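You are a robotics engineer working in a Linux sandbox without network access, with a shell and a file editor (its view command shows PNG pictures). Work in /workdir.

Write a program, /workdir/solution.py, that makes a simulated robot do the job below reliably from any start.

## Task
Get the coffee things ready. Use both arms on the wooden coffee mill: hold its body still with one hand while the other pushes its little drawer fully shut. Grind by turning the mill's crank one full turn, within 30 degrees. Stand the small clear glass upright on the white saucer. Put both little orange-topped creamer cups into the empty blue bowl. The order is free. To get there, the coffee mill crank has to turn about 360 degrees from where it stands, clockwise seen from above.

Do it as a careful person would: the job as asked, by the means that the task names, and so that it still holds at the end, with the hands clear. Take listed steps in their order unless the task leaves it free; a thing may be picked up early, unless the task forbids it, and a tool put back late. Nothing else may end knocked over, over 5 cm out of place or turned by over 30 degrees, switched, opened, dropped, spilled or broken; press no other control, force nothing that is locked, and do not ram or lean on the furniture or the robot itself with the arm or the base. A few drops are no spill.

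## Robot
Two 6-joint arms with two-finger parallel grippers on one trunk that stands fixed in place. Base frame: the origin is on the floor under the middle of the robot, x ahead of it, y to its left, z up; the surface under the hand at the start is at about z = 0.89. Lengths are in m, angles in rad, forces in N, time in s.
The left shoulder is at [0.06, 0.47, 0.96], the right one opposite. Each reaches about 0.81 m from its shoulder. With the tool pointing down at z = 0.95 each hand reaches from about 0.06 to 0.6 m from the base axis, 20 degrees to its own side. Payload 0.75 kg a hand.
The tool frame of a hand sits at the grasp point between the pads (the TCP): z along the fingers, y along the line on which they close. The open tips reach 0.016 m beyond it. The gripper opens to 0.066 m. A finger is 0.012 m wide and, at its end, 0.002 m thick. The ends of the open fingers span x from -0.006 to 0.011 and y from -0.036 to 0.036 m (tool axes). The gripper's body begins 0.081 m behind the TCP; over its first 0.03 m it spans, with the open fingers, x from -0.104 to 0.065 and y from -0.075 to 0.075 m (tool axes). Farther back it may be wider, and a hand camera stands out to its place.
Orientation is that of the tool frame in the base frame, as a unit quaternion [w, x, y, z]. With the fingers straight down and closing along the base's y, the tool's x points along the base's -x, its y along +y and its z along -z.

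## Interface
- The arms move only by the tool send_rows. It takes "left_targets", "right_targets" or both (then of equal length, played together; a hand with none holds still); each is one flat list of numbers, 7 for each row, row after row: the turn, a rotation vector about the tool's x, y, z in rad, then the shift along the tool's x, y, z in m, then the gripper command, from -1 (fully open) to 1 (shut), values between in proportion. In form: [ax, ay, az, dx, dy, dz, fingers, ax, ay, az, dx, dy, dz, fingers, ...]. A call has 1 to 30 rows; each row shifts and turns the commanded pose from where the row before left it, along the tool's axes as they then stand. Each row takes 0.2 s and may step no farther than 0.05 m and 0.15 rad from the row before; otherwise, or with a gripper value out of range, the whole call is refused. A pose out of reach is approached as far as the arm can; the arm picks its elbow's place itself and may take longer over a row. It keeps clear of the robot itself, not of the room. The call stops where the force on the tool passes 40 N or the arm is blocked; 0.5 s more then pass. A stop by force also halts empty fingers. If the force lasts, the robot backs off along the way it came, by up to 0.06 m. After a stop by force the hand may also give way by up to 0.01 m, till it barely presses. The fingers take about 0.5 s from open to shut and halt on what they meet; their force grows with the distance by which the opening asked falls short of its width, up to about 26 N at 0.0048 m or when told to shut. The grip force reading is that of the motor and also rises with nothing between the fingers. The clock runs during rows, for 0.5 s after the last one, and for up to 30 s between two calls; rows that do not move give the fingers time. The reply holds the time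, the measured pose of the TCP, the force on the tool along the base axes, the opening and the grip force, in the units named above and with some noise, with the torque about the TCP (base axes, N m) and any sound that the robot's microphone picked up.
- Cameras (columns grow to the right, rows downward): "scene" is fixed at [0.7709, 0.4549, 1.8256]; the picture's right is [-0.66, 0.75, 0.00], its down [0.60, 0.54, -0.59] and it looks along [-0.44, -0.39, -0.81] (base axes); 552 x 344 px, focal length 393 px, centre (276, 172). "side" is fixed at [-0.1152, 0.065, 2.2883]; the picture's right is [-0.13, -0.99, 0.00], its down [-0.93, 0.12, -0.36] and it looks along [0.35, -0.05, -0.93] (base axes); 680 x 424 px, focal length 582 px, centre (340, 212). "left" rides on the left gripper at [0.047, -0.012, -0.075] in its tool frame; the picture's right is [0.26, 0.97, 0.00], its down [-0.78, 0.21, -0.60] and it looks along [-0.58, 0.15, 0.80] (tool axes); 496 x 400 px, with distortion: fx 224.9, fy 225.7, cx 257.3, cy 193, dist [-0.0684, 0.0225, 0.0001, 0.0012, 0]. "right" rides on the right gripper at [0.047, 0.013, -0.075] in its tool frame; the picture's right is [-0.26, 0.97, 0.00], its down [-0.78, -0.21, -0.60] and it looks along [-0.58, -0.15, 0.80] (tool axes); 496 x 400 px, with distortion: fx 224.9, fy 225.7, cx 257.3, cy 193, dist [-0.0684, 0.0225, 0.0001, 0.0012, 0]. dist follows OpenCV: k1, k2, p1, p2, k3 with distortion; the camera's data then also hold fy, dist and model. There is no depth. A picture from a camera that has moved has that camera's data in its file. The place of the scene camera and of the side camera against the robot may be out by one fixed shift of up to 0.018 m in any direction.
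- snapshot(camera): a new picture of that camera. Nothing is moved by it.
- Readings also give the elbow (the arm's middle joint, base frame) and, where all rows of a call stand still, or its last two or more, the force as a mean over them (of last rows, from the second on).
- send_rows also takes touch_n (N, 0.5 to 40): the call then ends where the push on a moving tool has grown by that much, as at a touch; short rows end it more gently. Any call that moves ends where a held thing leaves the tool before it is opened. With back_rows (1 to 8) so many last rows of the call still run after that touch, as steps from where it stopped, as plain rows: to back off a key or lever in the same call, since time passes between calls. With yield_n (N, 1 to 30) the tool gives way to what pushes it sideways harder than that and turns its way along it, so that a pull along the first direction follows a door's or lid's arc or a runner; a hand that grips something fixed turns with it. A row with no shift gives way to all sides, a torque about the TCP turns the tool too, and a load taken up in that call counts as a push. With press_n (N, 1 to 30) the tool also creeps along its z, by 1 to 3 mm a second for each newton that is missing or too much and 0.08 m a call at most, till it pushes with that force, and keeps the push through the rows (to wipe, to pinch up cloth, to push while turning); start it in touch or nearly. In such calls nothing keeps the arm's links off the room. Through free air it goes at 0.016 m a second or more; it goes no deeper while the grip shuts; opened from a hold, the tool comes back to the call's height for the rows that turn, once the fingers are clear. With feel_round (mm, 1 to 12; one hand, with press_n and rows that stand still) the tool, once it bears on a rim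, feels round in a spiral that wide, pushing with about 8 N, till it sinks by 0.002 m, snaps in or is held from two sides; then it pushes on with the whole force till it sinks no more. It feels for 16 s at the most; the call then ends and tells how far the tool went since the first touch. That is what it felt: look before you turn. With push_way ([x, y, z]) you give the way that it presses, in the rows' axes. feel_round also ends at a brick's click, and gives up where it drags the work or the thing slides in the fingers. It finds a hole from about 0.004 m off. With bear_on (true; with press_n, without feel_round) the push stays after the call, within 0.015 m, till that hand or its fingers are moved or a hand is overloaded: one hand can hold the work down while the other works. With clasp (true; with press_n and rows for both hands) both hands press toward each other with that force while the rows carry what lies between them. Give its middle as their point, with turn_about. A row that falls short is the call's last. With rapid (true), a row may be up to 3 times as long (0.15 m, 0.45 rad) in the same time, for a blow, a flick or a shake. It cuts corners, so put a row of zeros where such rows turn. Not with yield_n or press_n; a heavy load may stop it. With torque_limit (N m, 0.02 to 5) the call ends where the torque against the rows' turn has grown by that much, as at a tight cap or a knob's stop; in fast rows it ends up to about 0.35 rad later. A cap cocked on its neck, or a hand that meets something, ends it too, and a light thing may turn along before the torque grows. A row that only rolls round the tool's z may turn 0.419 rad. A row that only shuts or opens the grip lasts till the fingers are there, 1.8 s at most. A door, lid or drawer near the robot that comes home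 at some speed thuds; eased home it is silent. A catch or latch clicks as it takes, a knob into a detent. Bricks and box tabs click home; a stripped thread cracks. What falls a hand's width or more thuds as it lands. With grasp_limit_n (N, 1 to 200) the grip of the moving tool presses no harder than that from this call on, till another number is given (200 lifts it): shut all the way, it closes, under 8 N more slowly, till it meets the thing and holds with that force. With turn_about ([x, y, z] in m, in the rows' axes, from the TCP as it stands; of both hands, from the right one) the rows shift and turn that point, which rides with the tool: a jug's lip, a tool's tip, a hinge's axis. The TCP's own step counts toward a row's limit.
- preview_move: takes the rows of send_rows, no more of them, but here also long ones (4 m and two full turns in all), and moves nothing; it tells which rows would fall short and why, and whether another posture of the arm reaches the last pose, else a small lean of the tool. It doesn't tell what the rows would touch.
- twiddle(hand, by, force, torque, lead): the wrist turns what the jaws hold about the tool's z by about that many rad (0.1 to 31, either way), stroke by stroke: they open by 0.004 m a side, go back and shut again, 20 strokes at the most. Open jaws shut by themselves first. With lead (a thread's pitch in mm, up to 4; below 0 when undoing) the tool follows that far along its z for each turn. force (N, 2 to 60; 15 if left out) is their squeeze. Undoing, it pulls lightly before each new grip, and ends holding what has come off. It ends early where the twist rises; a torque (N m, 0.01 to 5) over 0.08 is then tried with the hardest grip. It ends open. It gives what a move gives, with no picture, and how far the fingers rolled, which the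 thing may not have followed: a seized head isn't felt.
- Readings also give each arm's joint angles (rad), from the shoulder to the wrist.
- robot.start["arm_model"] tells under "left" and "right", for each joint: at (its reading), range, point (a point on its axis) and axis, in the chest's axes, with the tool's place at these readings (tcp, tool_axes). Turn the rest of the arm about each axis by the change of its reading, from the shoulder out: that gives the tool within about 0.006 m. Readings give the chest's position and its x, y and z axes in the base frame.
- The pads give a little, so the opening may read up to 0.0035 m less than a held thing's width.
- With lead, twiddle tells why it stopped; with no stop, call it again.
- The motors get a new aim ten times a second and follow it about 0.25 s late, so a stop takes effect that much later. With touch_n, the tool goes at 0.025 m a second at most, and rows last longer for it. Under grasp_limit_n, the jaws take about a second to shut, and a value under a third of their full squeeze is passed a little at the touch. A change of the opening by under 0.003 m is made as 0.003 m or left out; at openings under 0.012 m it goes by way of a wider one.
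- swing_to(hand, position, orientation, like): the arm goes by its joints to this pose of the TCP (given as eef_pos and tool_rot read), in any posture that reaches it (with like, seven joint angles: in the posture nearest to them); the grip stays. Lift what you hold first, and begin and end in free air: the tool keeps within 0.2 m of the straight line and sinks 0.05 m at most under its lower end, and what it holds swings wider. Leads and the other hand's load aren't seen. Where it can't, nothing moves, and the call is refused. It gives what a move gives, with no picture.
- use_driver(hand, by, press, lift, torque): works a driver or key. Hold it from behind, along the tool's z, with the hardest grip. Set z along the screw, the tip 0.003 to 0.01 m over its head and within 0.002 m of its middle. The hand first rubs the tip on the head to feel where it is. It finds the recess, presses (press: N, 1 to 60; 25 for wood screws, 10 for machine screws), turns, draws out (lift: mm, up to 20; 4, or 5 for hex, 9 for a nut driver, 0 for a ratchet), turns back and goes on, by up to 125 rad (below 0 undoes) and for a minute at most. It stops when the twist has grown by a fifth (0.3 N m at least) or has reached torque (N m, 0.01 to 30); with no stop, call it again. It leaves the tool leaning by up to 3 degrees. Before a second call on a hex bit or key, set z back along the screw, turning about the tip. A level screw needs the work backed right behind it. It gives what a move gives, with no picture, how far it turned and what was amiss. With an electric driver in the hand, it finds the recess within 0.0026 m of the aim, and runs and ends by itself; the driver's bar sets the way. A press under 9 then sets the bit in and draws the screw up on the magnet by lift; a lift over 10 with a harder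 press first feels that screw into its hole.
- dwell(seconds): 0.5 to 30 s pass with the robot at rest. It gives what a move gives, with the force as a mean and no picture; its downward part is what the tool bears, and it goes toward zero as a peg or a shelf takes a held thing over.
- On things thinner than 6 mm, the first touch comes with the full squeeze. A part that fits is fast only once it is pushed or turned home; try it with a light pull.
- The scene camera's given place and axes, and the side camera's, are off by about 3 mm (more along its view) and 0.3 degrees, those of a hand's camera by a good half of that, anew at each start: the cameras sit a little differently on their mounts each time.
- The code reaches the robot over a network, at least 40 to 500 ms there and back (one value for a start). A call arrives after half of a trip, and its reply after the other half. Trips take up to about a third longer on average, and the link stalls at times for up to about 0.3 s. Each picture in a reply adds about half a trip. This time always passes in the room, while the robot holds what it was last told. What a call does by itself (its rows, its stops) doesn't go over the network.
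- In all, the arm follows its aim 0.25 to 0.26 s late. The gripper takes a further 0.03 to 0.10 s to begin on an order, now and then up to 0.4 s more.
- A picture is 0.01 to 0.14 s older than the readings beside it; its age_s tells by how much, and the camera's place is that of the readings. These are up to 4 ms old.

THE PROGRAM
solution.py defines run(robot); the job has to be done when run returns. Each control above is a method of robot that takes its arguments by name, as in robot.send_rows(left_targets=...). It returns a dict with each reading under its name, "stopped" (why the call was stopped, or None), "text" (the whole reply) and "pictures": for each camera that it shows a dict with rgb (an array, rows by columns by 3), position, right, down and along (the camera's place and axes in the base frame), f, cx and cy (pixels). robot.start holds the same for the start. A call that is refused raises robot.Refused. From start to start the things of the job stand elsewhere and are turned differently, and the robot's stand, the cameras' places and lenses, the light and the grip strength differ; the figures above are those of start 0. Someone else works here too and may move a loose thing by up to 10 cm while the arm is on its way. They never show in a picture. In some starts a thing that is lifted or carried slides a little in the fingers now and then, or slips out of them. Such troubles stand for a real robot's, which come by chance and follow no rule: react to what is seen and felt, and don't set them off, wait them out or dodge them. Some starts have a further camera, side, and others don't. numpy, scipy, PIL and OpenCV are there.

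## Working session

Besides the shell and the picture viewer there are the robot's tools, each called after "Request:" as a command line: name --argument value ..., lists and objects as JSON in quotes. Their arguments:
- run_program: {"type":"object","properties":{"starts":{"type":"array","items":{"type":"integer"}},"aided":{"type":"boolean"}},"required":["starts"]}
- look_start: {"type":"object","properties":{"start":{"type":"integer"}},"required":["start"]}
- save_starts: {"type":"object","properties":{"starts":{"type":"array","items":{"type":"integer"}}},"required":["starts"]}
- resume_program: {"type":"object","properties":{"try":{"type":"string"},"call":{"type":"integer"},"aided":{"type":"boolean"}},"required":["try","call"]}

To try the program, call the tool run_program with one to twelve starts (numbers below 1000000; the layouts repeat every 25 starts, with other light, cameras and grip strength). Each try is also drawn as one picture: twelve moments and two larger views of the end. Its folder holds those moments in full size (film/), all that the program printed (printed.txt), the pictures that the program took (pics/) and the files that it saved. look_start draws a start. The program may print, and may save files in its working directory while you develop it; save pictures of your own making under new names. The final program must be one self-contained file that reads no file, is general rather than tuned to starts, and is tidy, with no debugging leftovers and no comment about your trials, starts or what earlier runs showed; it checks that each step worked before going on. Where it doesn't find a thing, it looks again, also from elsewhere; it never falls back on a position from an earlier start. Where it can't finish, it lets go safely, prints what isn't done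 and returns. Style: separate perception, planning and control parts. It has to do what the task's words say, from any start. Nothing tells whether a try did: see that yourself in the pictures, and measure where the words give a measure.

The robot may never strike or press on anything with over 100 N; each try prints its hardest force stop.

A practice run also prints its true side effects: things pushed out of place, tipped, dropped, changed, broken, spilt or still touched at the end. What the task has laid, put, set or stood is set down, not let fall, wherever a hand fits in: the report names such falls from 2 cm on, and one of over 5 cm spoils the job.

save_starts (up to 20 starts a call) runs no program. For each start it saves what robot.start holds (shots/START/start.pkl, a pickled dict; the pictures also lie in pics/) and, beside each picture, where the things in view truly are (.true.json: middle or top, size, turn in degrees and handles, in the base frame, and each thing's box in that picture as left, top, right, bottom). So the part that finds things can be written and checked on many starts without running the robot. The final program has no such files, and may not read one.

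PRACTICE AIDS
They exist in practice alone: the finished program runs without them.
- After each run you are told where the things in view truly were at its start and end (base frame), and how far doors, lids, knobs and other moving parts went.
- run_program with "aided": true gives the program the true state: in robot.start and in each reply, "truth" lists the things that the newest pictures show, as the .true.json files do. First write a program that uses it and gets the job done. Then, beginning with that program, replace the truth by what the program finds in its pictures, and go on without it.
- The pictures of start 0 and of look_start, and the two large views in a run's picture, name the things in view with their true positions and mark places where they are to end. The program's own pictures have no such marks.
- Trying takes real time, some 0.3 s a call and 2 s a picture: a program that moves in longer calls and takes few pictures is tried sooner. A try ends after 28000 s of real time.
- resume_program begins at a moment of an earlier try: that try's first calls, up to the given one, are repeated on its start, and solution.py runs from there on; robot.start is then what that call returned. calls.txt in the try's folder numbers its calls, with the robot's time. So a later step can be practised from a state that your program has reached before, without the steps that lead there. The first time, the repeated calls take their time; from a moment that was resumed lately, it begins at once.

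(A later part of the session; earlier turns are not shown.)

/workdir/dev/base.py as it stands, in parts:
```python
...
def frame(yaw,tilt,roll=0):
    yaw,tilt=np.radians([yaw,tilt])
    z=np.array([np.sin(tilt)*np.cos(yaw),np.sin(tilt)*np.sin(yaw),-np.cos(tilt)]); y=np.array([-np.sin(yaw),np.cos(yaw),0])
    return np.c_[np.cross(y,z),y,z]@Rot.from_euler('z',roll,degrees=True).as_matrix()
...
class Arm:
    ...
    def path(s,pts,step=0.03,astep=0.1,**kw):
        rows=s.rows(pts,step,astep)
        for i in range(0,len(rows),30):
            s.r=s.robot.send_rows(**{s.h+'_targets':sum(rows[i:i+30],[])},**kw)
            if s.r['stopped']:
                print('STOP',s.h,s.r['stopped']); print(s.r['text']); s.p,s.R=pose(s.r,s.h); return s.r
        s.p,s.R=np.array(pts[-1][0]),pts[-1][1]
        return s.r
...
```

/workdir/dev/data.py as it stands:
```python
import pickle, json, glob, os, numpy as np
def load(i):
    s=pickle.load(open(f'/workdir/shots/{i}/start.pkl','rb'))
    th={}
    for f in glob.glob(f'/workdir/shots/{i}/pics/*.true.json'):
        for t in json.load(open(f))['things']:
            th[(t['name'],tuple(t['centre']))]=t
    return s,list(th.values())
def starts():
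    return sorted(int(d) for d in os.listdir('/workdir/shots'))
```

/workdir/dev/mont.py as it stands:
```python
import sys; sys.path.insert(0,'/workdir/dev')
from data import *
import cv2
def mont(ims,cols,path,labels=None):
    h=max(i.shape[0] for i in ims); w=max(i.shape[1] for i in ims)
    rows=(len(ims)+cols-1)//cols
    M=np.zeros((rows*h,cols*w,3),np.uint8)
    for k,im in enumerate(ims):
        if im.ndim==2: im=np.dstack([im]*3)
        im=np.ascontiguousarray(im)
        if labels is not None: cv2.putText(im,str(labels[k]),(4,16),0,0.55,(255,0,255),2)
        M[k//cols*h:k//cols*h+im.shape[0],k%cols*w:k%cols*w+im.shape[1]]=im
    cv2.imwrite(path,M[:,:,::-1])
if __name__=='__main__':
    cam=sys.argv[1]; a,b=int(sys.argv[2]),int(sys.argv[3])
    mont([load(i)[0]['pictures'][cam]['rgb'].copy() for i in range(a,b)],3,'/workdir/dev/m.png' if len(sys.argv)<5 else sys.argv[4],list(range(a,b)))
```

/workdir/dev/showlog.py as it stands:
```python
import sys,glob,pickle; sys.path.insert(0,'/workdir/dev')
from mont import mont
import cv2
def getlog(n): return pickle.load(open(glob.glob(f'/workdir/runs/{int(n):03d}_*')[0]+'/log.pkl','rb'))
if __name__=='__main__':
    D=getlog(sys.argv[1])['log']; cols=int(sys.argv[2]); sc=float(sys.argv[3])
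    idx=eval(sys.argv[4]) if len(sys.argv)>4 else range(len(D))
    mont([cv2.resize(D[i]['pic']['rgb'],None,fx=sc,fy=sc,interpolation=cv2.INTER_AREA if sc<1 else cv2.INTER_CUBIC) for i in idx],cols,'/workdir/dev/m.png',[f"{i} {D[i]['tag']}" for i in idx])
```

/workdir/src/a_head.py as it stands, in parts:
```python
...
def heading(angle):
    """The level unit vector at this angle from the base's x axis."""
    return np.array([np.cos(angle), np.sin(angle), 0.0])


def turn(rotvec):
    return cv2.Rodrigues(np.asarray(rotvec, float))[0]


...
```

View /workdir/dev/m.png

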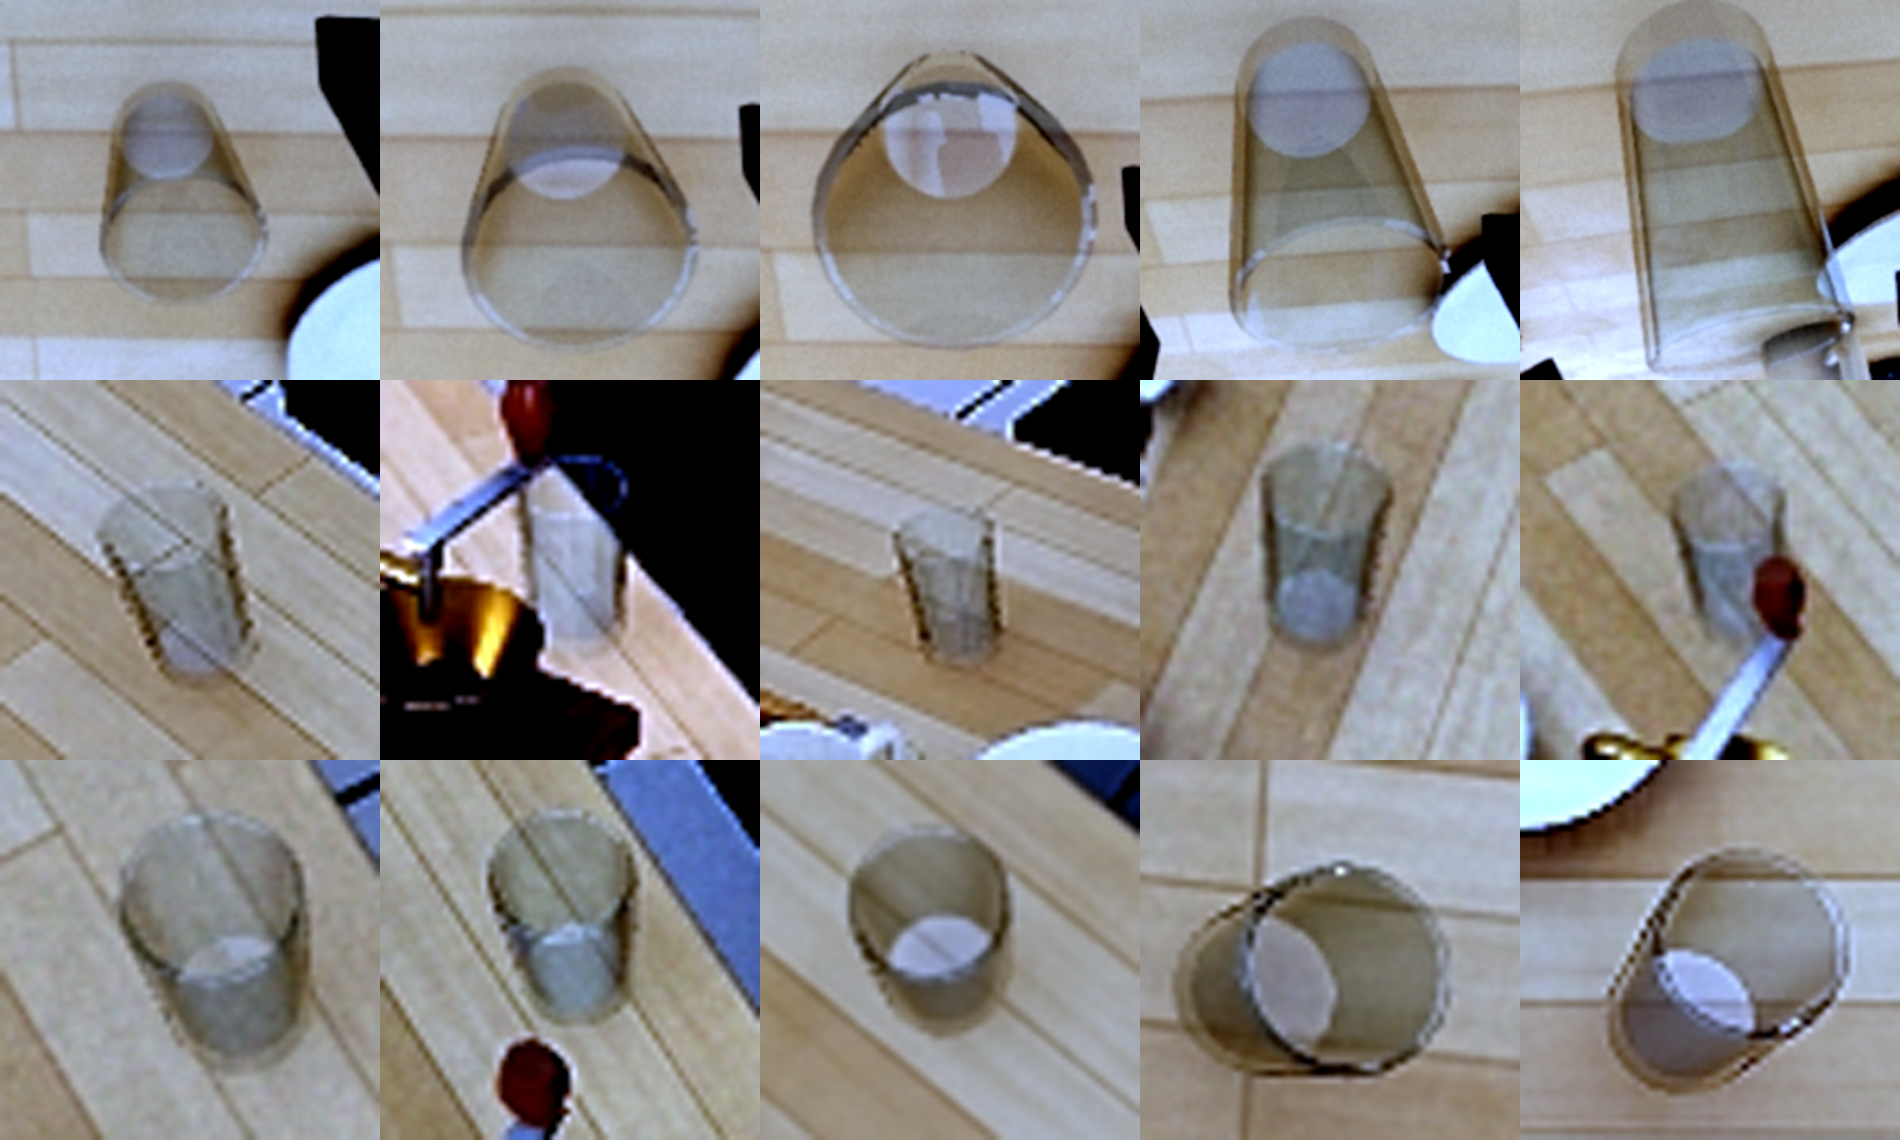

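```bash
cd /workdir; cat > src/b_shapes.py <<'E'
# ======================================================================================
# Perception: the shapes of the things
# ======================================================================================

CUP_HEIGHT, CUP_RADIUS, LID_RADIUS = 0.042, 0.026, 0.0245
GLASS_HEIGHT, GLASS_RADIUS, GLASS_FOOT_RADIUS = 0.09, 0.03, 0.0235
BOWL_HEIGHT, BOWL_RADIUS, BOWL_FLOOR = 0.059, 0.072, 0.009
SAUCER_HEIGHT, SAUCER_RADIUS, SAUCER_FLOOR = 0.023, 0.07, 0.008

# The mill in its own frame: x the way the drawer comes out, z up from the table.
MILL_TOP = 0.094
DRAWER_FRONT, DRAWER_MIDDLE = 0.059, 0.041
POST_X, POST_RADIUS = -0.061, 0.005
CRANK_RADIUS, KNOB_WAIST = 0.075, 0.228
KNOB_PROFILE = ((0.0053, 0.2), (0.0128, KNOB_WAIST), (0.0084, 0.2415))


@dataclass(frozen=True)
class Place:
    """Where a thing is. Only the mill has a drawer (how far out) and a crank (its heading)."""
    foot: np.ndarray
    yaw: float = 0.0
    drawer: float = 0.0
    crank: float = 0.0

    def point(self, x, y, z):
        return self.foot + turn(UP * self.yaw) @ [x, y, z]

    def knob(self):
        return self.foot + CRANK_RADIUS * heading(self.crank) + KNOB_WAIST * UP


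def lathe(profile, sides=32):
    """Corners of a convex solid that is round about z; the profile holds (radius, z) pairs."""
    a = np.arange(sides) * 2 * np.pi / sides
    return np.vstack([np.column_stack([r * np.cos(a), r * np.sin(a), np.full(sides, z)])
                      for r, z in profile])


def block(xs, ys, zs):
    return np.array([[x, y, z] for x in xs for y in ys for z in zs], float)


def along_x(corners, height):
    """A shape that was made about z, laid along x at this height."""
    return corners[:, [2, 0, 1]] + height * UP


def plate(half_width, bottom, top):
    return block((-half_width, half_width), (-half_width, half_width), (bottom, top))


def mill_parts(place):
    front = DRAWER_FRONT + place.drawer
    drawer = np.vstack([block((0, front - 0.006), (-0.0476, 0.0476), (0.0166, 0.066)),
                        block((0, front), (-0.0416, 0.0416), (0.0166, 0.066))])
    return [plate(0.07, 0, 0.0104), plate(0.06, 0.0104, 0.075), plate(0.066, 0.075, MILL_TOP),
            drawer,
            along_x(lathe(((0.011, front + 0.02), (0.0077, front + 0.026)), 12), DRAWER_MIDDLE),
            lathe(((0.0282, MILL_TOP), (0.0494, 0.1456))),
            lathe(((POST_RADIUS, MILL_TOP), (POST_RADIUS, 0.163)), 12) + [POST_X, 0, 0],
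            along_x(lathe(((POST_RADIUS, POST_X + 0.01), (POST_RADIUS, -0.005)), 12), 0.1734)]


def knob_parts(place):
    return [lathe(KNOB_PROFILE, 16) + CRANK_RADIUS * heading(place.crank - place.yaw)]


def finger_parts(opening):
    """The two fingers in the tool's frame."""
    corners = ((0.0065, 0, 0.016), (0.0065, 0.002, 0.016), (0.019, 0, -0.066),
               (0.019, 0.034, -0.066), (0.016, 0.034, -0.036))
    return [np.array([(sx * x, sy * (opening / 2 + y), z) for x, y, z in corners for sx in (-1, 1)])
            for sy in (-1, 1)]


def rigid(*parts):
    return lambda place: parts


@dataclass(frozen=True)
class Outline:
    """The common outline of some convex parts, and the material that fills it."""
    parts: object
    material: str
    margin: float


CUP = (Outline(rigid(lathe(((LID_RADIUS, CUP_HEIGHT),))), "lid", 0.005),)
BOWL = (Outline(rigid(lathe(((BOWL_RADIUS, BOWL_HEIGHT),), 64)), "blue", 0.008),)
SAUCER = (Outline(rigid(lathe(((SAUCER_RADIUS, SAUCER_HEIGHT),), 64)), "white", 0.008),)
GLASS = (Outline(rigid(lathe(((GLASS_FOOT_RADIUS, 0), (GLASS_RADIUS, GLASS_HEIGHT)))), "glass", 0.003),
         Outline(rigid(lathe(((0.021, 0.015),))), "glass floor", 0.003))
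MILL = (Outline(mill_parts, "wood", 0.005),)
KNOB = (Outline(knob_parts, "knob", 0.003),)


E
cat > src/c_view.py <<'E'
# ======================================================================================
# Perception: pictures
# ======================================================================================

def ramp(value, low, high):
    """0 at low, 1 at high, whichever of the two is the greater."""
    return np.clip((value - low) / (high - low), 0, 1)


def table_grid(xs, ys, step):
    x, y = np.meshgrid(np.arange(xs[0], xs[1], step), np.arange(ys[0], ys[1], step), indexing="ij")
    return np.column_stack([x.ravel(), y.ravel(), np.full(x.size, TABLE_Z)])


class View:
    """A picture with its camera. Colours are taken relative to the table's, which takes out
    the light and the camera's cast. `tcp` is given for a camera that rides on a hand."""

    def __init__(self, picture, tcp=None, hidden=(), known_table=None):
        self.rgb = np.asarray(picture["rgb"], np.float32) + 4
        self.position = np.asarray(picture["position"], float)
        u, _, vt = np.linalg.svd(np.column_stack([picture["right"], picture["down"], picture["along"]]))
        self.axes = u @ vt
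        self.focal = np.array([picture["f"], picture.get("fy", picture["f"])])
        self.centre = np.array([picture["cx"], picture["cy"]])
        self.dist = np.asarray(picture.get("dist", np.zeros(5)), float)
        self.tcp = tcp
        self.clear = np.ones(self.rgb.shape[:2], np.float32)
        for corners in hidden:
            self.hide(corners)
        self.table = self._table_colour(known_table)
        self._maps = {}

    def project(self, points):
        """Pixels of the points; those behind or far beside the camera land outside the picture."""
        local = (points - self.position) @ self.axes
        depth = np.maximum(local[..., 2], 1e-3)
        x, y = np.clip(local[..., 0] / depth, -3, 3), np.clip(local[..., 1] / depth, -3, 3)
        if self.dist.any():
            k1, k2, p1, p2, k3 = self.dist
            r = x * x + y * y
            gain = 1 + r * (k1 + r * (k2 + r * k3))
            x, y = (x * gain + 2 * p1 * x * y + p2 * (r + 2 * x * x),
                    y * gain + p1 * (r + 2 * y * y) + 2 * p2 * x * y)
        return np.stack([x, y], -1) * self.focal + self.centre

    @staticmethod
    def sample(image, pixels):
        """The image at these pixels (rows by columns by 2); 0 outside it."""
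        return cv2.remap(image, pixels.astype(np.float32), None, cv2.INTER_LINEAR)

    def hide(self, corners, margin=4):
        """Leave out the pixels that this convex solid covers."""
        share = np.linspace(0, 1, 9)[:, None, None, None]
        points = (corners[:, None] * share + corners[None] * (1 - share)).reshape(-1, 3)
        local = (points - self.position) @ self.axes
        points = points[np.hypot(local[:, 0], local[:, 1]) < 2.2 * local[:, 2]]
        if len(points) > 2:
            hull = cv2.convexHull(self.project(points).round().astype(np.int32))
            cv2.fillConvexPoly(self.clear, hull, 0)
            cv2.polylines(self.clear, [hull], True, 0, 2 * margin)

    def _table_colour(self, known):
        spots = table_grid((0.28, 0.8), (-0.55, 0.4), 0.01)
        if self.tcp is not None:
            spots = spots[np.linalg.norm(spots - self.position, axis=1) < 0.45]
        if len(spots):
            pixels = self.project(spots)[None]
            colours = self.sample(self.rgb, pixels)[0][self.sample(self.clear, pixels)[0] > 0.99]
            red, green, blue = colours.T
            colours = colours[(green > 70) & (red > green) & (red < 1.45 * green)
                              & (blue < 0.88 * red) & (blue > 0.4 * red)]
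            if len(colours) > (0 if known is None else 150):
                return np.median(colours, axis=0)
        return np.array([206, 185, 145], np.float32) if known is None else known

    def material(self, name):
        """Two maps of a material: how like it each pixel is, and a sharp one that drops at its edge."""
        if name not in self._maps:
            shade = cv2.GaussianBlur(self.rgb, (0, 0), 0.7) / self.table
            self._maps[name] = tuple(np.ascontiguousarray(m, np.float32) for m in material_maps(name, shade))
        return self._maps[name]


def material_maps(name, shade):
    red, green, blue = shade.transpose(2, 0, 1)
    light, redness, blueness = np.log(green), np.log(red / green), np.log(blue / green)
    cool = blueness - redness
    if name == "lid":
        return ramp(redness, 0.1, 0.2) * ramp(blueness, -0.18, -0.32) * ramp(blueness, -0.95, -0.75), -blue
    if name == "blue":
        return ramp(cool, 0.3, 0.55) * ramp(light, 0.15, 0.0) * ramp(light, -1.5, -1.1), blue - red
    if name == "white":
        return ramp(cool, 0.12, 0.24) * ramp(cool, 0.7, 0.55) * ramp(light, -0.15, 0.0), blue
    if name == "wood":
        return ramp(np.log(blue), -0.4, -0.7) * ramp(cool, -0.02, -0.15), -(green + blue) / 2
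    if name == "knob":
        return ramp(redness, 0.05, 0.2) * ramp(light, -0.1, -0.4), redness - 0.5 * green
    # The planks are bluer where they are lighter; glass dims them without making them browner.
    on_table = ramp(light, -0.75, -0.55) * ramp(np.abs(redness), 0.22, 0.14) * ramp(np.abs(blueness), 0.32, 0.22)
    if name == "glass":
        return on_table, 0.7 * cool - light
    return on_table, cool


E
cat > src/d_match.py <<'E'
# ======================================================================================
# Perception: matching shapes to pictures
# ======================================================================================

FAINT = {"glass": 0.07, "glass floor": 0.06}  # see-through materials: the step that counts in full


def outline_corners(outline, place):
    rotation = turn(UP * place.yaw)
    return [part @ rotation.T + place.foot for part in outline.parts(place)]


def trace(view, parts, spacing):
    """Points round the common outline of convex parts, some pixels apart. Each is given as two
    corners (indices into the stacked parts) and the share of the way from the one to the other."""
    local = (np.vstack(parts) - view.position) @ view.axes
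    depth = np.maximum(local[:, 2], 0.01)
    flat = (local[:, :2] / depth[:, None] * view.focal).astype(np.float32)
    starts = np.cumsum([0] + [len(part) for part in parts])
    hulls = [cv2.convexHull(flat[a:b], returnPoints=False).ravel() + a for a, b in zip(starts, starts[1:])]
    first, second, shares = [], [], []
    for hull in hulls:
        after = np.roll(hull, -1)
        lengths = np.linalg.norm(flat[after] - flat[hull], axis=1)
        ends = np.concatenate([[0], np.cumsum(lengths)])
        steps = np.arange(spacing / 2, ends[-1], spacing)
        edge = np.searchsorted(ends, steps) - 1
        a, b, share = hull[edge], after[edge], (steps - ends[edge]) / lengths[edge]
        spots = flat[a] + (flat[b] - flat[a]) * share[:, None]
        free = np.ones(len(steps), bool)
        for other in hulls:
            if other is not hull:
                way = flat[np.roll(other, -1)] - flat[other]
                outward = way[:, ::-1] * [1, -1] / (np.linalg.norm(way, axis=1)[:, None] + 1e-9)
                free &= ((spots[:, None] - flat[other]) * outward).sum(-1).max(1) > 1.5
        share = share * depth[a] / (share * depth[a] + (1 - share) * depth[b])
        first.append(a[free]), second.append(b[free]), shares.append(share[free])
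    return np.concatenate(first), np.concatenate(second), np.concatenate(shares)[:, None]


def pixels_per_metre(view, point):
    return view.focal[0] / max((point - view.position) @ view.axes[:, 2], 0.03)


def outline_pixels(view, corners, traced, shifts=0.0):
    """Pixels and outward normals of traced points."""
    first, second, share = traced
    way = corners[second] - corners[first]
    points = corners[first] + way * share + shifts
    pixels = view.project(points)
    tangent = view.project(points + way * 0.01) - pixels
    return pixels, tangent[..., ::-1] * [1, -1] / (np.linalg.norm(tangent, axis=-1, keepdims=True) + 1e-9)


def outline_scores(view, outline, place, shifts):
    """For each shift of the place: how well the picture shows the outline (up to 1), and how
    much of it is in sight."""
    parts = outline_corners(outline, place)
    corners = np.vstack(parts)
    scale = pixels_per_metre(view, corners.mean(0))
    traced = trace(view, parts, max(1.5, np.ptp(corners, axis=0).max() * scale / 16))
    if not len(traced[0]):
        return np.zeros(len(shifts)), np.zeros(len(shifts))
    pixels, normals = outline_pixels(view, corners, traced, shifts[:, None])
    step = normals * max(1.5, outline.margin * scale)
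    inner, outer = pixels - step, pixels + step
    in_sight = view.sample(view.clear, inner) * view.sample(view.clear, outer)
    likeness, sharp = view.material(outline.material)
    if outline.material in FAINT:
        in_sight *= view.sample(likeness, inner) * view.sample(likeness, outer)
        drop = (view.sample(sharp, inner) - view.sample(sharp, outer)) / FAINT[outline.material]
        evidence = np.clip(drop, -1, 1)
    else:
        evidence = view.sample(likeness, inner) * (1 - view.sample(likeness, outer))
    seen = in_sight.mean(1)
    return (evidence * in_sight).mean(1) / np.maximum(seen, 0.7), seen


def scan(view, model, place, feet):
    """How well the picture shows the model with its foot at each of these points."""
    scores = np.zeros(len(feet))
    tile = 0.08 if view.tcp is None else 0.025
    tiles = np.unique(np.floor(feet[:, :2] / tile), axis=0, return_inverse=True)[1].ravel()
    for group in np.split(np.argsort(tiles, kind="stable"), np.cumsum(np.bincount(tiles))[:-1]):
        middle = feet[group].mean(0)
        found = [outline_scores(view, outline, replace(place, foot=middle), feet[group] - middle)[0]
                 for outline in model]
        scores[group] = np.average(found, axis=0, weights=[2] + [1] * (len(found) - 1))
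    return scores


def peaks(feet, scores, apart, count):
    """The best points of a scan that lie apart from one another, as (foot, score)."""
    scores, best = scores.copy(), []
    while len(best) < count and scores.max() > 0:
        k = scores.argmax()
        best.append((feet[k], scores[k]))
        scores[np.linalg.norm(feet - feet[k], axis=1) < apart] = 0
    return best


@dataclass(frozen=True)
class Fit:
    """A model fitted to a picture. `skew` is the turn by which the hand really differs from its
    reading, `support` the share of the outline in sight that has an edge, `seen` the share in sight."""
    place: Place
    skew: np.ndarray
    support: float
    seen: float


def find_edges(view, material, pixels, normals, reach):
    """Along each normal: how far out the material's edge lies, and whether there is one."""
    offsets = np.arange(-reach - 0.75, reach + 0.8, 0.25)
    line = pixels[:, None] + offsets[:, None] * normals[:, None]
    likeness, sharp = view.material(material)
    values = view.sample(sharp, line)
    drop = values[:, :-6] - values[:, 6:]
    if material in FAINT:
        table = view.sample(likeness, line)
        drop *= table[:, :-6] * table[:, 6:]
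    offsets = offsets[3:-3]
    best = np.argmax(drop * np.exp(-0.5 * (offsets / reach) ** 2), axis=1)
    strong = drop[np.arange(len(best)), best] > 0.2 * FAINT.get(material, 0.25)
    return offsets[best], strong, view.sample(view.clear, line).min(1) > 0.99


def fit(view, model, place, spread, skew=np.zeros(3), skew_spread=0.0, reach=0.008):
    """Draws the model's outlines onto the edges of the picture. `spread` tells how far x, y, z,
    yaw, drawer and crank may be from the given place (0: fixed), `reach` how far edges are sought."""
    prior = np.concatenate([place.foot, [place.yaw, place.drawer, place.crank], skew])
    spreads = np.concatenate([spread, np.full(3, skew_spread)])
    free = np.flatnonzero(spreads)
    pivot = view.position if view.tcp is None else view.tcp

    def parts_at(state, outline):
        rotation = turn(state[6:])
        return [(part - pivot) @ rotation + pivot
                for part in outline_corners(outline, Place(state[:3], *state[3:6]))]

    state = prior.copy()
    scale = pixels_per_metre(view, np.vstack(parts_at(state, model[0])).mean(0))
    widest = float(np.clip(reach * scale, 2, 20))
    support = seen = 0.0
    for search in np.maximum(widest * np.array([1, 1, 0.6, 0.4, 0.25, 0.15, 0.1]), 1.5):
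        rows, gaps, counts = [], [], np.zeros(2)
        for outline in model:
            parts = parts_at(state, outline)
            traced = trace(view, parts, 2.0 if view.tcp is None else 3.0)
            if not len(traced[0]):
                continue
            pixels, normals = outline_pixels(view, np.vstack(parts), traced)
            gap, strong, in_sight = find_edges(view, outline.material, pixels, normals, search)
            moves = [outline_pixels(view, np.vstack(parts_at(state + 1e-5 * np.eye(9)[k], outline)), traced)[0]
                     - pixels for k in free]
            use = strong & in_sight
            rows.append((np.array(moves) * normals).sum(-1).T[use] / 1e-5)
            gaps.append(gap[use])
            counts += len(use), in_sight.sum()
        if sum(map(len, gaps)) < 8:
            return Fit(place, skew, 0.0, 0.0)
        rows, gaps = np.vstack(rows), np.concatenate(gaps)
        step = np.zeros(len(free))
        for _ in range(4):
            # Neighbouring points err alike, so all of them count as some two dozen good ones.
            weights = 100 / len(gaps) / (1 + ((gaps - rows @ step) / max(0.3 * search, 0.5)) ** 2)
            step = np.linalg.solve(rows.T @ (rows * weights[:, None]) + np.diag(spreads[free] ** -2.0),
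                                   rows.T @ (weights * gaps) + (prior - state)[free] / spreads[free] ** 2)
        state[free] += step
        support, seen = (np.abs(gaps - rows @ step) < 0.9).sum() / counts[1], counts[1] / counts[0]
    return Fit(Place(state[:3], *state[3:6]), state[6:], float(support), float(seen))


E
cat > dev/lib.py <<'E'
import sys,glob,time,pickle; sys.path.insert(0,'/workdir/dev')
for _f in sorted(glob.glob('/workdir/src/*.py')): exec(compile(open(_f).read(),_f,'exec'))
from data import load,starts
from showlog import getlog,mont
np.set_printoptions(precision=4,suppress=True,linewidth=160)
def T(th,n): return [np.array(t['centre'][:2]+[.89]) for t in th if t['name']==n]
def overlay(view,items,sc=2,gamma=.7,crop=None):
    im=cv2.resize((255*np.clip((view.rgb-4)/255.,0,1)**gamma).astype(np.uint8),None,fx=sc,fy=sc,interpolation=cv2.INTER_CUBIC); allp=[]
    for model,place,skew,col in items:
        piv=view.position if view.tcp is None else view.tcp
        for o in model:
            parts=[(p-piv)@turn(skew)+piv for p in outline_corners(o,place)]
            px,_=outline_pixels(view,np.vstack(parts),trace(view,parts,3)); allp.append(px)
            for u in px: cv2.circle(im,tuple(np.round(np.clip((u+.5)*sc-.5,-1e4,1e4)*16).astype(int).tolist()),11,col,-1,cv2.LINE_AA,4)
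    if crop:
        c=np.clip(np.vstack(allp).mean(0)*sc,0,np.array(im.shape[1::-1])).astype(int); im=np.pad(im,((crop,crop),(crop,crop),(0,0)))[c[1]+crop//2:c[1]+crop//2+crop,c[0]+crop//2:c[0]+crop//2+crop]
    return im
E
cat > dev/t5.py <<'E'
from lib import *
G=table_grid((.22,.86),(-.55,.52),.005)
res={}
t0=time.time()
for i in starts()[:30]:
    s,th=load(i)
    for c in ('scene','side'):
        v=View(s['pictures'][c])
        for n,M in [('creamer cup',CUP),('cereal bowl',BOWL),('saucer',SAUCER),('small glass',GLASS)]:
            sc=scan(v,M,Place(np.zeros(3)),G); tr=T(th,n)
            near=np.array([np.linalg.norm(G-t,axis=1) for t in tr])
            for t,d in zip(tr,near):
                k=np.where(d<.03,sc,-9).argmax(); res.setdefault((n,c),[]).append((i,sc[k],sc[near.min(0)>.05].max(),*(G[k]-t)[:2],*G[np.where(near.min(0)>.05,sc,-9).argmax()][:2]))
print(time.time()-t0)
for k,r in res.items():
    r=np.array(r); print(k,'true',np.percentile(r[:,1],[0,5,20,50]).round(2),'false',np.percentile(r[:,2],[50,80,95,100]).round(2),'err',np.percentile(np.hypot(r[:,3],r[:,4]),[50,90]).round(3))
    for x in r[r[:,1]<r[:,2]+.1]: print('     ',x.round(2))
E
cd dev; python3 t5.py
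```

```text
43.36121940612793
('creamer cup', 'scene') true [0.21 0.58 0.65 0.81] false [0.64 0.73 0.78 0.8 ] err [0.015 0.024]
      [ 1.    0.21  0.64 -0.01 -0.01  0.52 -0.2 ]
      [ 1.    0.73  0.64 -0.01 -0.01  0.52 -0.2 ]
      [ 2.    0.59  0.62 -0.   -0.02  0.43  0.09]
      [5.   0.83 0.78 0.01 0.01 0.38 0.04]
      [5.   0.64 0.78 0.01 0.01 0.38 0.04]
      [ 7.    0.73  0.69  0.01  0.01  0.48 -0.17]
      [ 9.    0.63  0.56  0.01 -0.01  0.56 -0.  ]
      [11.    0.63  0.61 -0.01  0.    0.73 -0.44]
      [11.    0.58  0.61 -0.01  0.    0.73 -0.44]
      [13.    0.64  0.71  0.01 -0.01  0.38 -0.05]
      [13.    0.59  0.71  0.01 -0.01  0.38 -0.05]
      [18.    0.69  0.74 -0.    0.    0.42  0.01]
      [18.    0.64  0.74 -0.    0.    0.42  0.01]
      [21.    0.58  0.6  -0.01  0.01  0.55 -0.02]
      [21.    0.54  0.6  -0.01  0.01  0.55 -0.02]
      [22.    0.65  0.8  -0.01 -0.01  0.44  0.09]
      [22.    0.59  0.8  -0.01 -0.01  0.44  0.09]
      [25.    0.67  0.61 -0.02 -0.01  0.71 -0.52]
      [26.    0.76  0.73 -0.01  0.    0.36 -0.05]
      [29.    0.73  0.73 -0.01 -0.02  0.44  0.05]
      [29.    0.7   0.73 -0.01 -0.02  0.44  0.05]
('cereal bowl', 'scene') true [0.88 0.89 0.91 0.94] false [0.19 0.25 0.29 0.36] err [0.014 0.021]
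('saucer', 'scene') true [0.75 0.85 0.96 1.  ] false [0.53 0.57 0.61 0.64] err [0.017 0.024]
('small glass', 'scene') true [0.48 0.55 0.72 0.87] false [0.63 0.68 0.76 0.86] err [0.017 0.026]
      [ 2.    0.62  0.61 -0.   -0.02  0.33  0.18]
      [13.    0.56  0.64  0.01 -0.02  0.31  0.17]
      [17.    0.48  0.69  0.01  0.01  0.34  0.17]
      [18.    0.65  0.58 -0.    0.    0.41  0.16]
      [22.    0.86  0.76 -0.01 -0.01  0.31  0.36]
      [25.    0.59  0.86 -0.02 -0.01  0.35 -0.42]
      [27.    0.54  0.58  0.    0.02  0.34  0.21]
      [29.    0.8   0.72 -0.01 -0.02  0.34  0.27]
('creamer cup', 'side') true [0.51 0.66 0.75 0.91] false [0.42 0.47 0.5  0.53] err [0.014 0.018]
      [28.    0.51  0.45 -0.01 -0.01  0.56  0.01]
      [28.    0.52  0.45 -0.01 -0.01  0.56  0.01]
('cereal bowl', 'side') true [1. 1. 1. 1.] false [0.15 0.17 0.22 0.25] err [0.015 0.02 ]
('saucer', 'side') true [1. 1. 1. 1.] false [0.45 0.5  0.58 0.6 ] err [0.015 0.019]
('small glass', 'side') true [0.6  0.69 0.82 0.89] false [0.52 0.55 0.58 0.62] err [0.013 0.02 ]
      [13.    0.6   0.53  0.01  0.    0.55 -0.25]
```

```bash
cd /workdir; ls; ls src dev runs; cat src/a_head.py src/b_shapes.py
```

```text
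dev
pics
runs
shots
solution.py
src
start0
dev:
base.py
cam.py
data.py
dx.pkl
e2.py
e3.py
e4.py
e5.py
fit0.py
fit1.py
layouts.txt
lib.py
m.png
m1.png
m2.png
m3.png
mont.py
show.py
showlog.py
t1.py
t2.py
t3.py
t4.py
t5.py
zoom.py

runs:
003_start0
004_start0
005_start0
006_start4
007_start4

src:
a_head.py
b_shapes.py
c_view.py
d_match.py
"""Get the coffee things ready: creamer cups into the bowl, the mill's drawer shut
and its crank turned once, the glass onto the saucer.

The file has four parts: perception (where things are), planning (which poses the
hands take), control (moving the arms) and the steps of the job.
Lengths are in m, angles in rad, all in the robot's base frame unless stated.
"""
from dataclasses import dataclass, field, replace

import cv2
import numpy as np

UP = np.array([0.0, 0.0, 1.0])
TABLE_Z = 0.89


def heading(angle):
    """The level unit vector at this angle from the base's x axis."""
    return np.array([np.cos(angle), np.sin(angle), 0.0])


def turn(rotvec):
    return cv2.Rodrigues(np.asarray(rotvec, float))[0]


def wrap(angle):
    return (angle + np.pi) % (2 * np.pi) - np.pi


def level_distance(a, b):
    return float(np.hypot(a[0] - b[0], a[1] - b[1]))


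# ======================================================================================
# Perception: the shapes of the things
# ======================================================================================

CUP_HEIGHT, CUP_RADIUS, LID_RADIUS = 0.042, 0.026, 0.0245
GLASS_HEIGHT, GLASS_RADIUS, GLASS_FOOT_RADIUS = 0.09, 0.03, 0.0235
BOWL_HEIGHT, BOWL_RADIUS, BOWL_FLOOR = 0.059, 0.072, 0.009
SAUCER_HEIGHT, SAUCER_RADIUS, SAUCER_FLOOR = 0.023, 0.07, 0.008

# The mill in its own frame: x the way the drawer comes out, z up from the table.
MILL_TOP = 0.094
DRAWER_FRONT, DRAWER_MIDDLE = 0.059, 0.041
POST_X, POST_RADIUS = -0.061, 0.005
CRANK_RADIUS, KNOB_WAIST = 0.075, 0.228
KNOB_PROFILE = ((0.0053, 0.2), (0.0128, KNOB_WAIST), (0.0084, 0.2415))


@dataclass(frozen=True)
class Place:
    """Where a thing is. Only the mill has a drawer (how far out) and a crank (its heading)."""
    foot: np.ndarray
    yaw: float = 0.0
    drawer: float = 0.0
    crank: float = 0.0

    def point(self, x, y, z):
        return self.foot + turn(UP * self.yaw) @ [x, y, z]

    def knob(self):
        return self.foot + CRANK_RADIUS * heading(self.crank) + KNOB_WAIST * UP


def lathe(profile, sides=32):
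    """Corners of a convex solid that is round about z; the profile holds (radius, z) pairs."""
    a = np.arange(sides) * 2 * np.pi / sides
    return np.vstack([np.column_stack([r * np.cos(a), r * np.sin(a), np.full(sides, z)])
                      for r, z in profile])


def block(xs, ys, zs):
    return np.array([[x, y, z] for x in xs for y in ys for z in zs], float)


def along_x(corners, height):
    """A shape that was made about z, laid along x at this height."""
    return corners[:, [2, 0, 1]] + height * UP


def plate(half_width, bottom, top):
    return block((-half_width, half_width), (-half_width, half_width), (bottom, top))


def mill_parts(place):
    front = DRAWER_FRONT + place.drawer
    drawer = np.vstack([block((0, front - 0.006), (-0.0476, 0.0476), (0.0166, 0.066)),
                        block((0, front), (-0.0416, 0.0416), (0.0166, 0.066))])
    return [plate(0.07, 0, 0.0104), plate(0.06, 0.0104, 0.075), plate(0.066, 0.075, MILL_TOP),
            drawer,
            along_x(lathe(((0.011, front + 0.02), (0.0077, front + 0.026)), 12), DRAWER_MIDDLE),
            lathe(((0.0282, MILL_TOP), (0.0494, 0.1456))),
            lathe(((POST_RADIUS, MILL_TOP), (POST_RADIUS, 0.163)), 12) + [POST_X, 0, 0],
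            along_x(lathe(((POST_RADIUS, POST_X + 0.01), (POST_RADIUS, -0.005)), 12), 0.1734)]


def knob_parts(place):
    return [lathe(KNOB_PROFILE, 16) + CRANK_RADIUS * heading(place.crank - place.yaw)]


def finger_parts(opening):
    """The two fingers in the tool's frame."""
    corners = ((0.0065, 0, 0.016), (0.0065, 0.002, 0.016), (0.019, 0, -0.066),
               (0.019, 0.034, -0.066), (0.016, 0.034, -0.036))
    return [np.array([(sx * x, sy * (opening / 2 + y), z) for x, y, z in corners for sx in (-1, 1)])
            for sy in (-1, 1)]


def rigid(*parts):
    return lambda place: parts


@dataclass(frozen=True)
class Outline:
    """The common outline of some convex parts, and the material that fills it."""
    parts: object
    material: str
    margin: float


CUP = (Outline(rigid(lathe(((LID_RADIUS, CUP_HEIGHT),))), "lid", 0.005),)
BOWL = (Outline(rigid(lathe(((BOWL_RADIUS, BOWL_HEIGHT),), 64)), "blue", 0.008),)
SAUCER = (Outline(rigid(lathe(((SAUCER_RADIUS, SAUCER_HEIGHT),), 64)), "white", 0.008),)
GLASS = (Outline(rigid(lathe(((GLASS_FOOT_RADIUS, 0), (GLASS_RADIUS, GLASS_HEIGHT)))), "glass", 0.003),
         Outline(rigid(lathe(((0.021, 0.015),))), "glass floor", 0.003))
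MILL = (Outline(mill_parts, "wood", 0.005),)
KNOB = (Outline(knob_parts, "knob", 0.003),)
```

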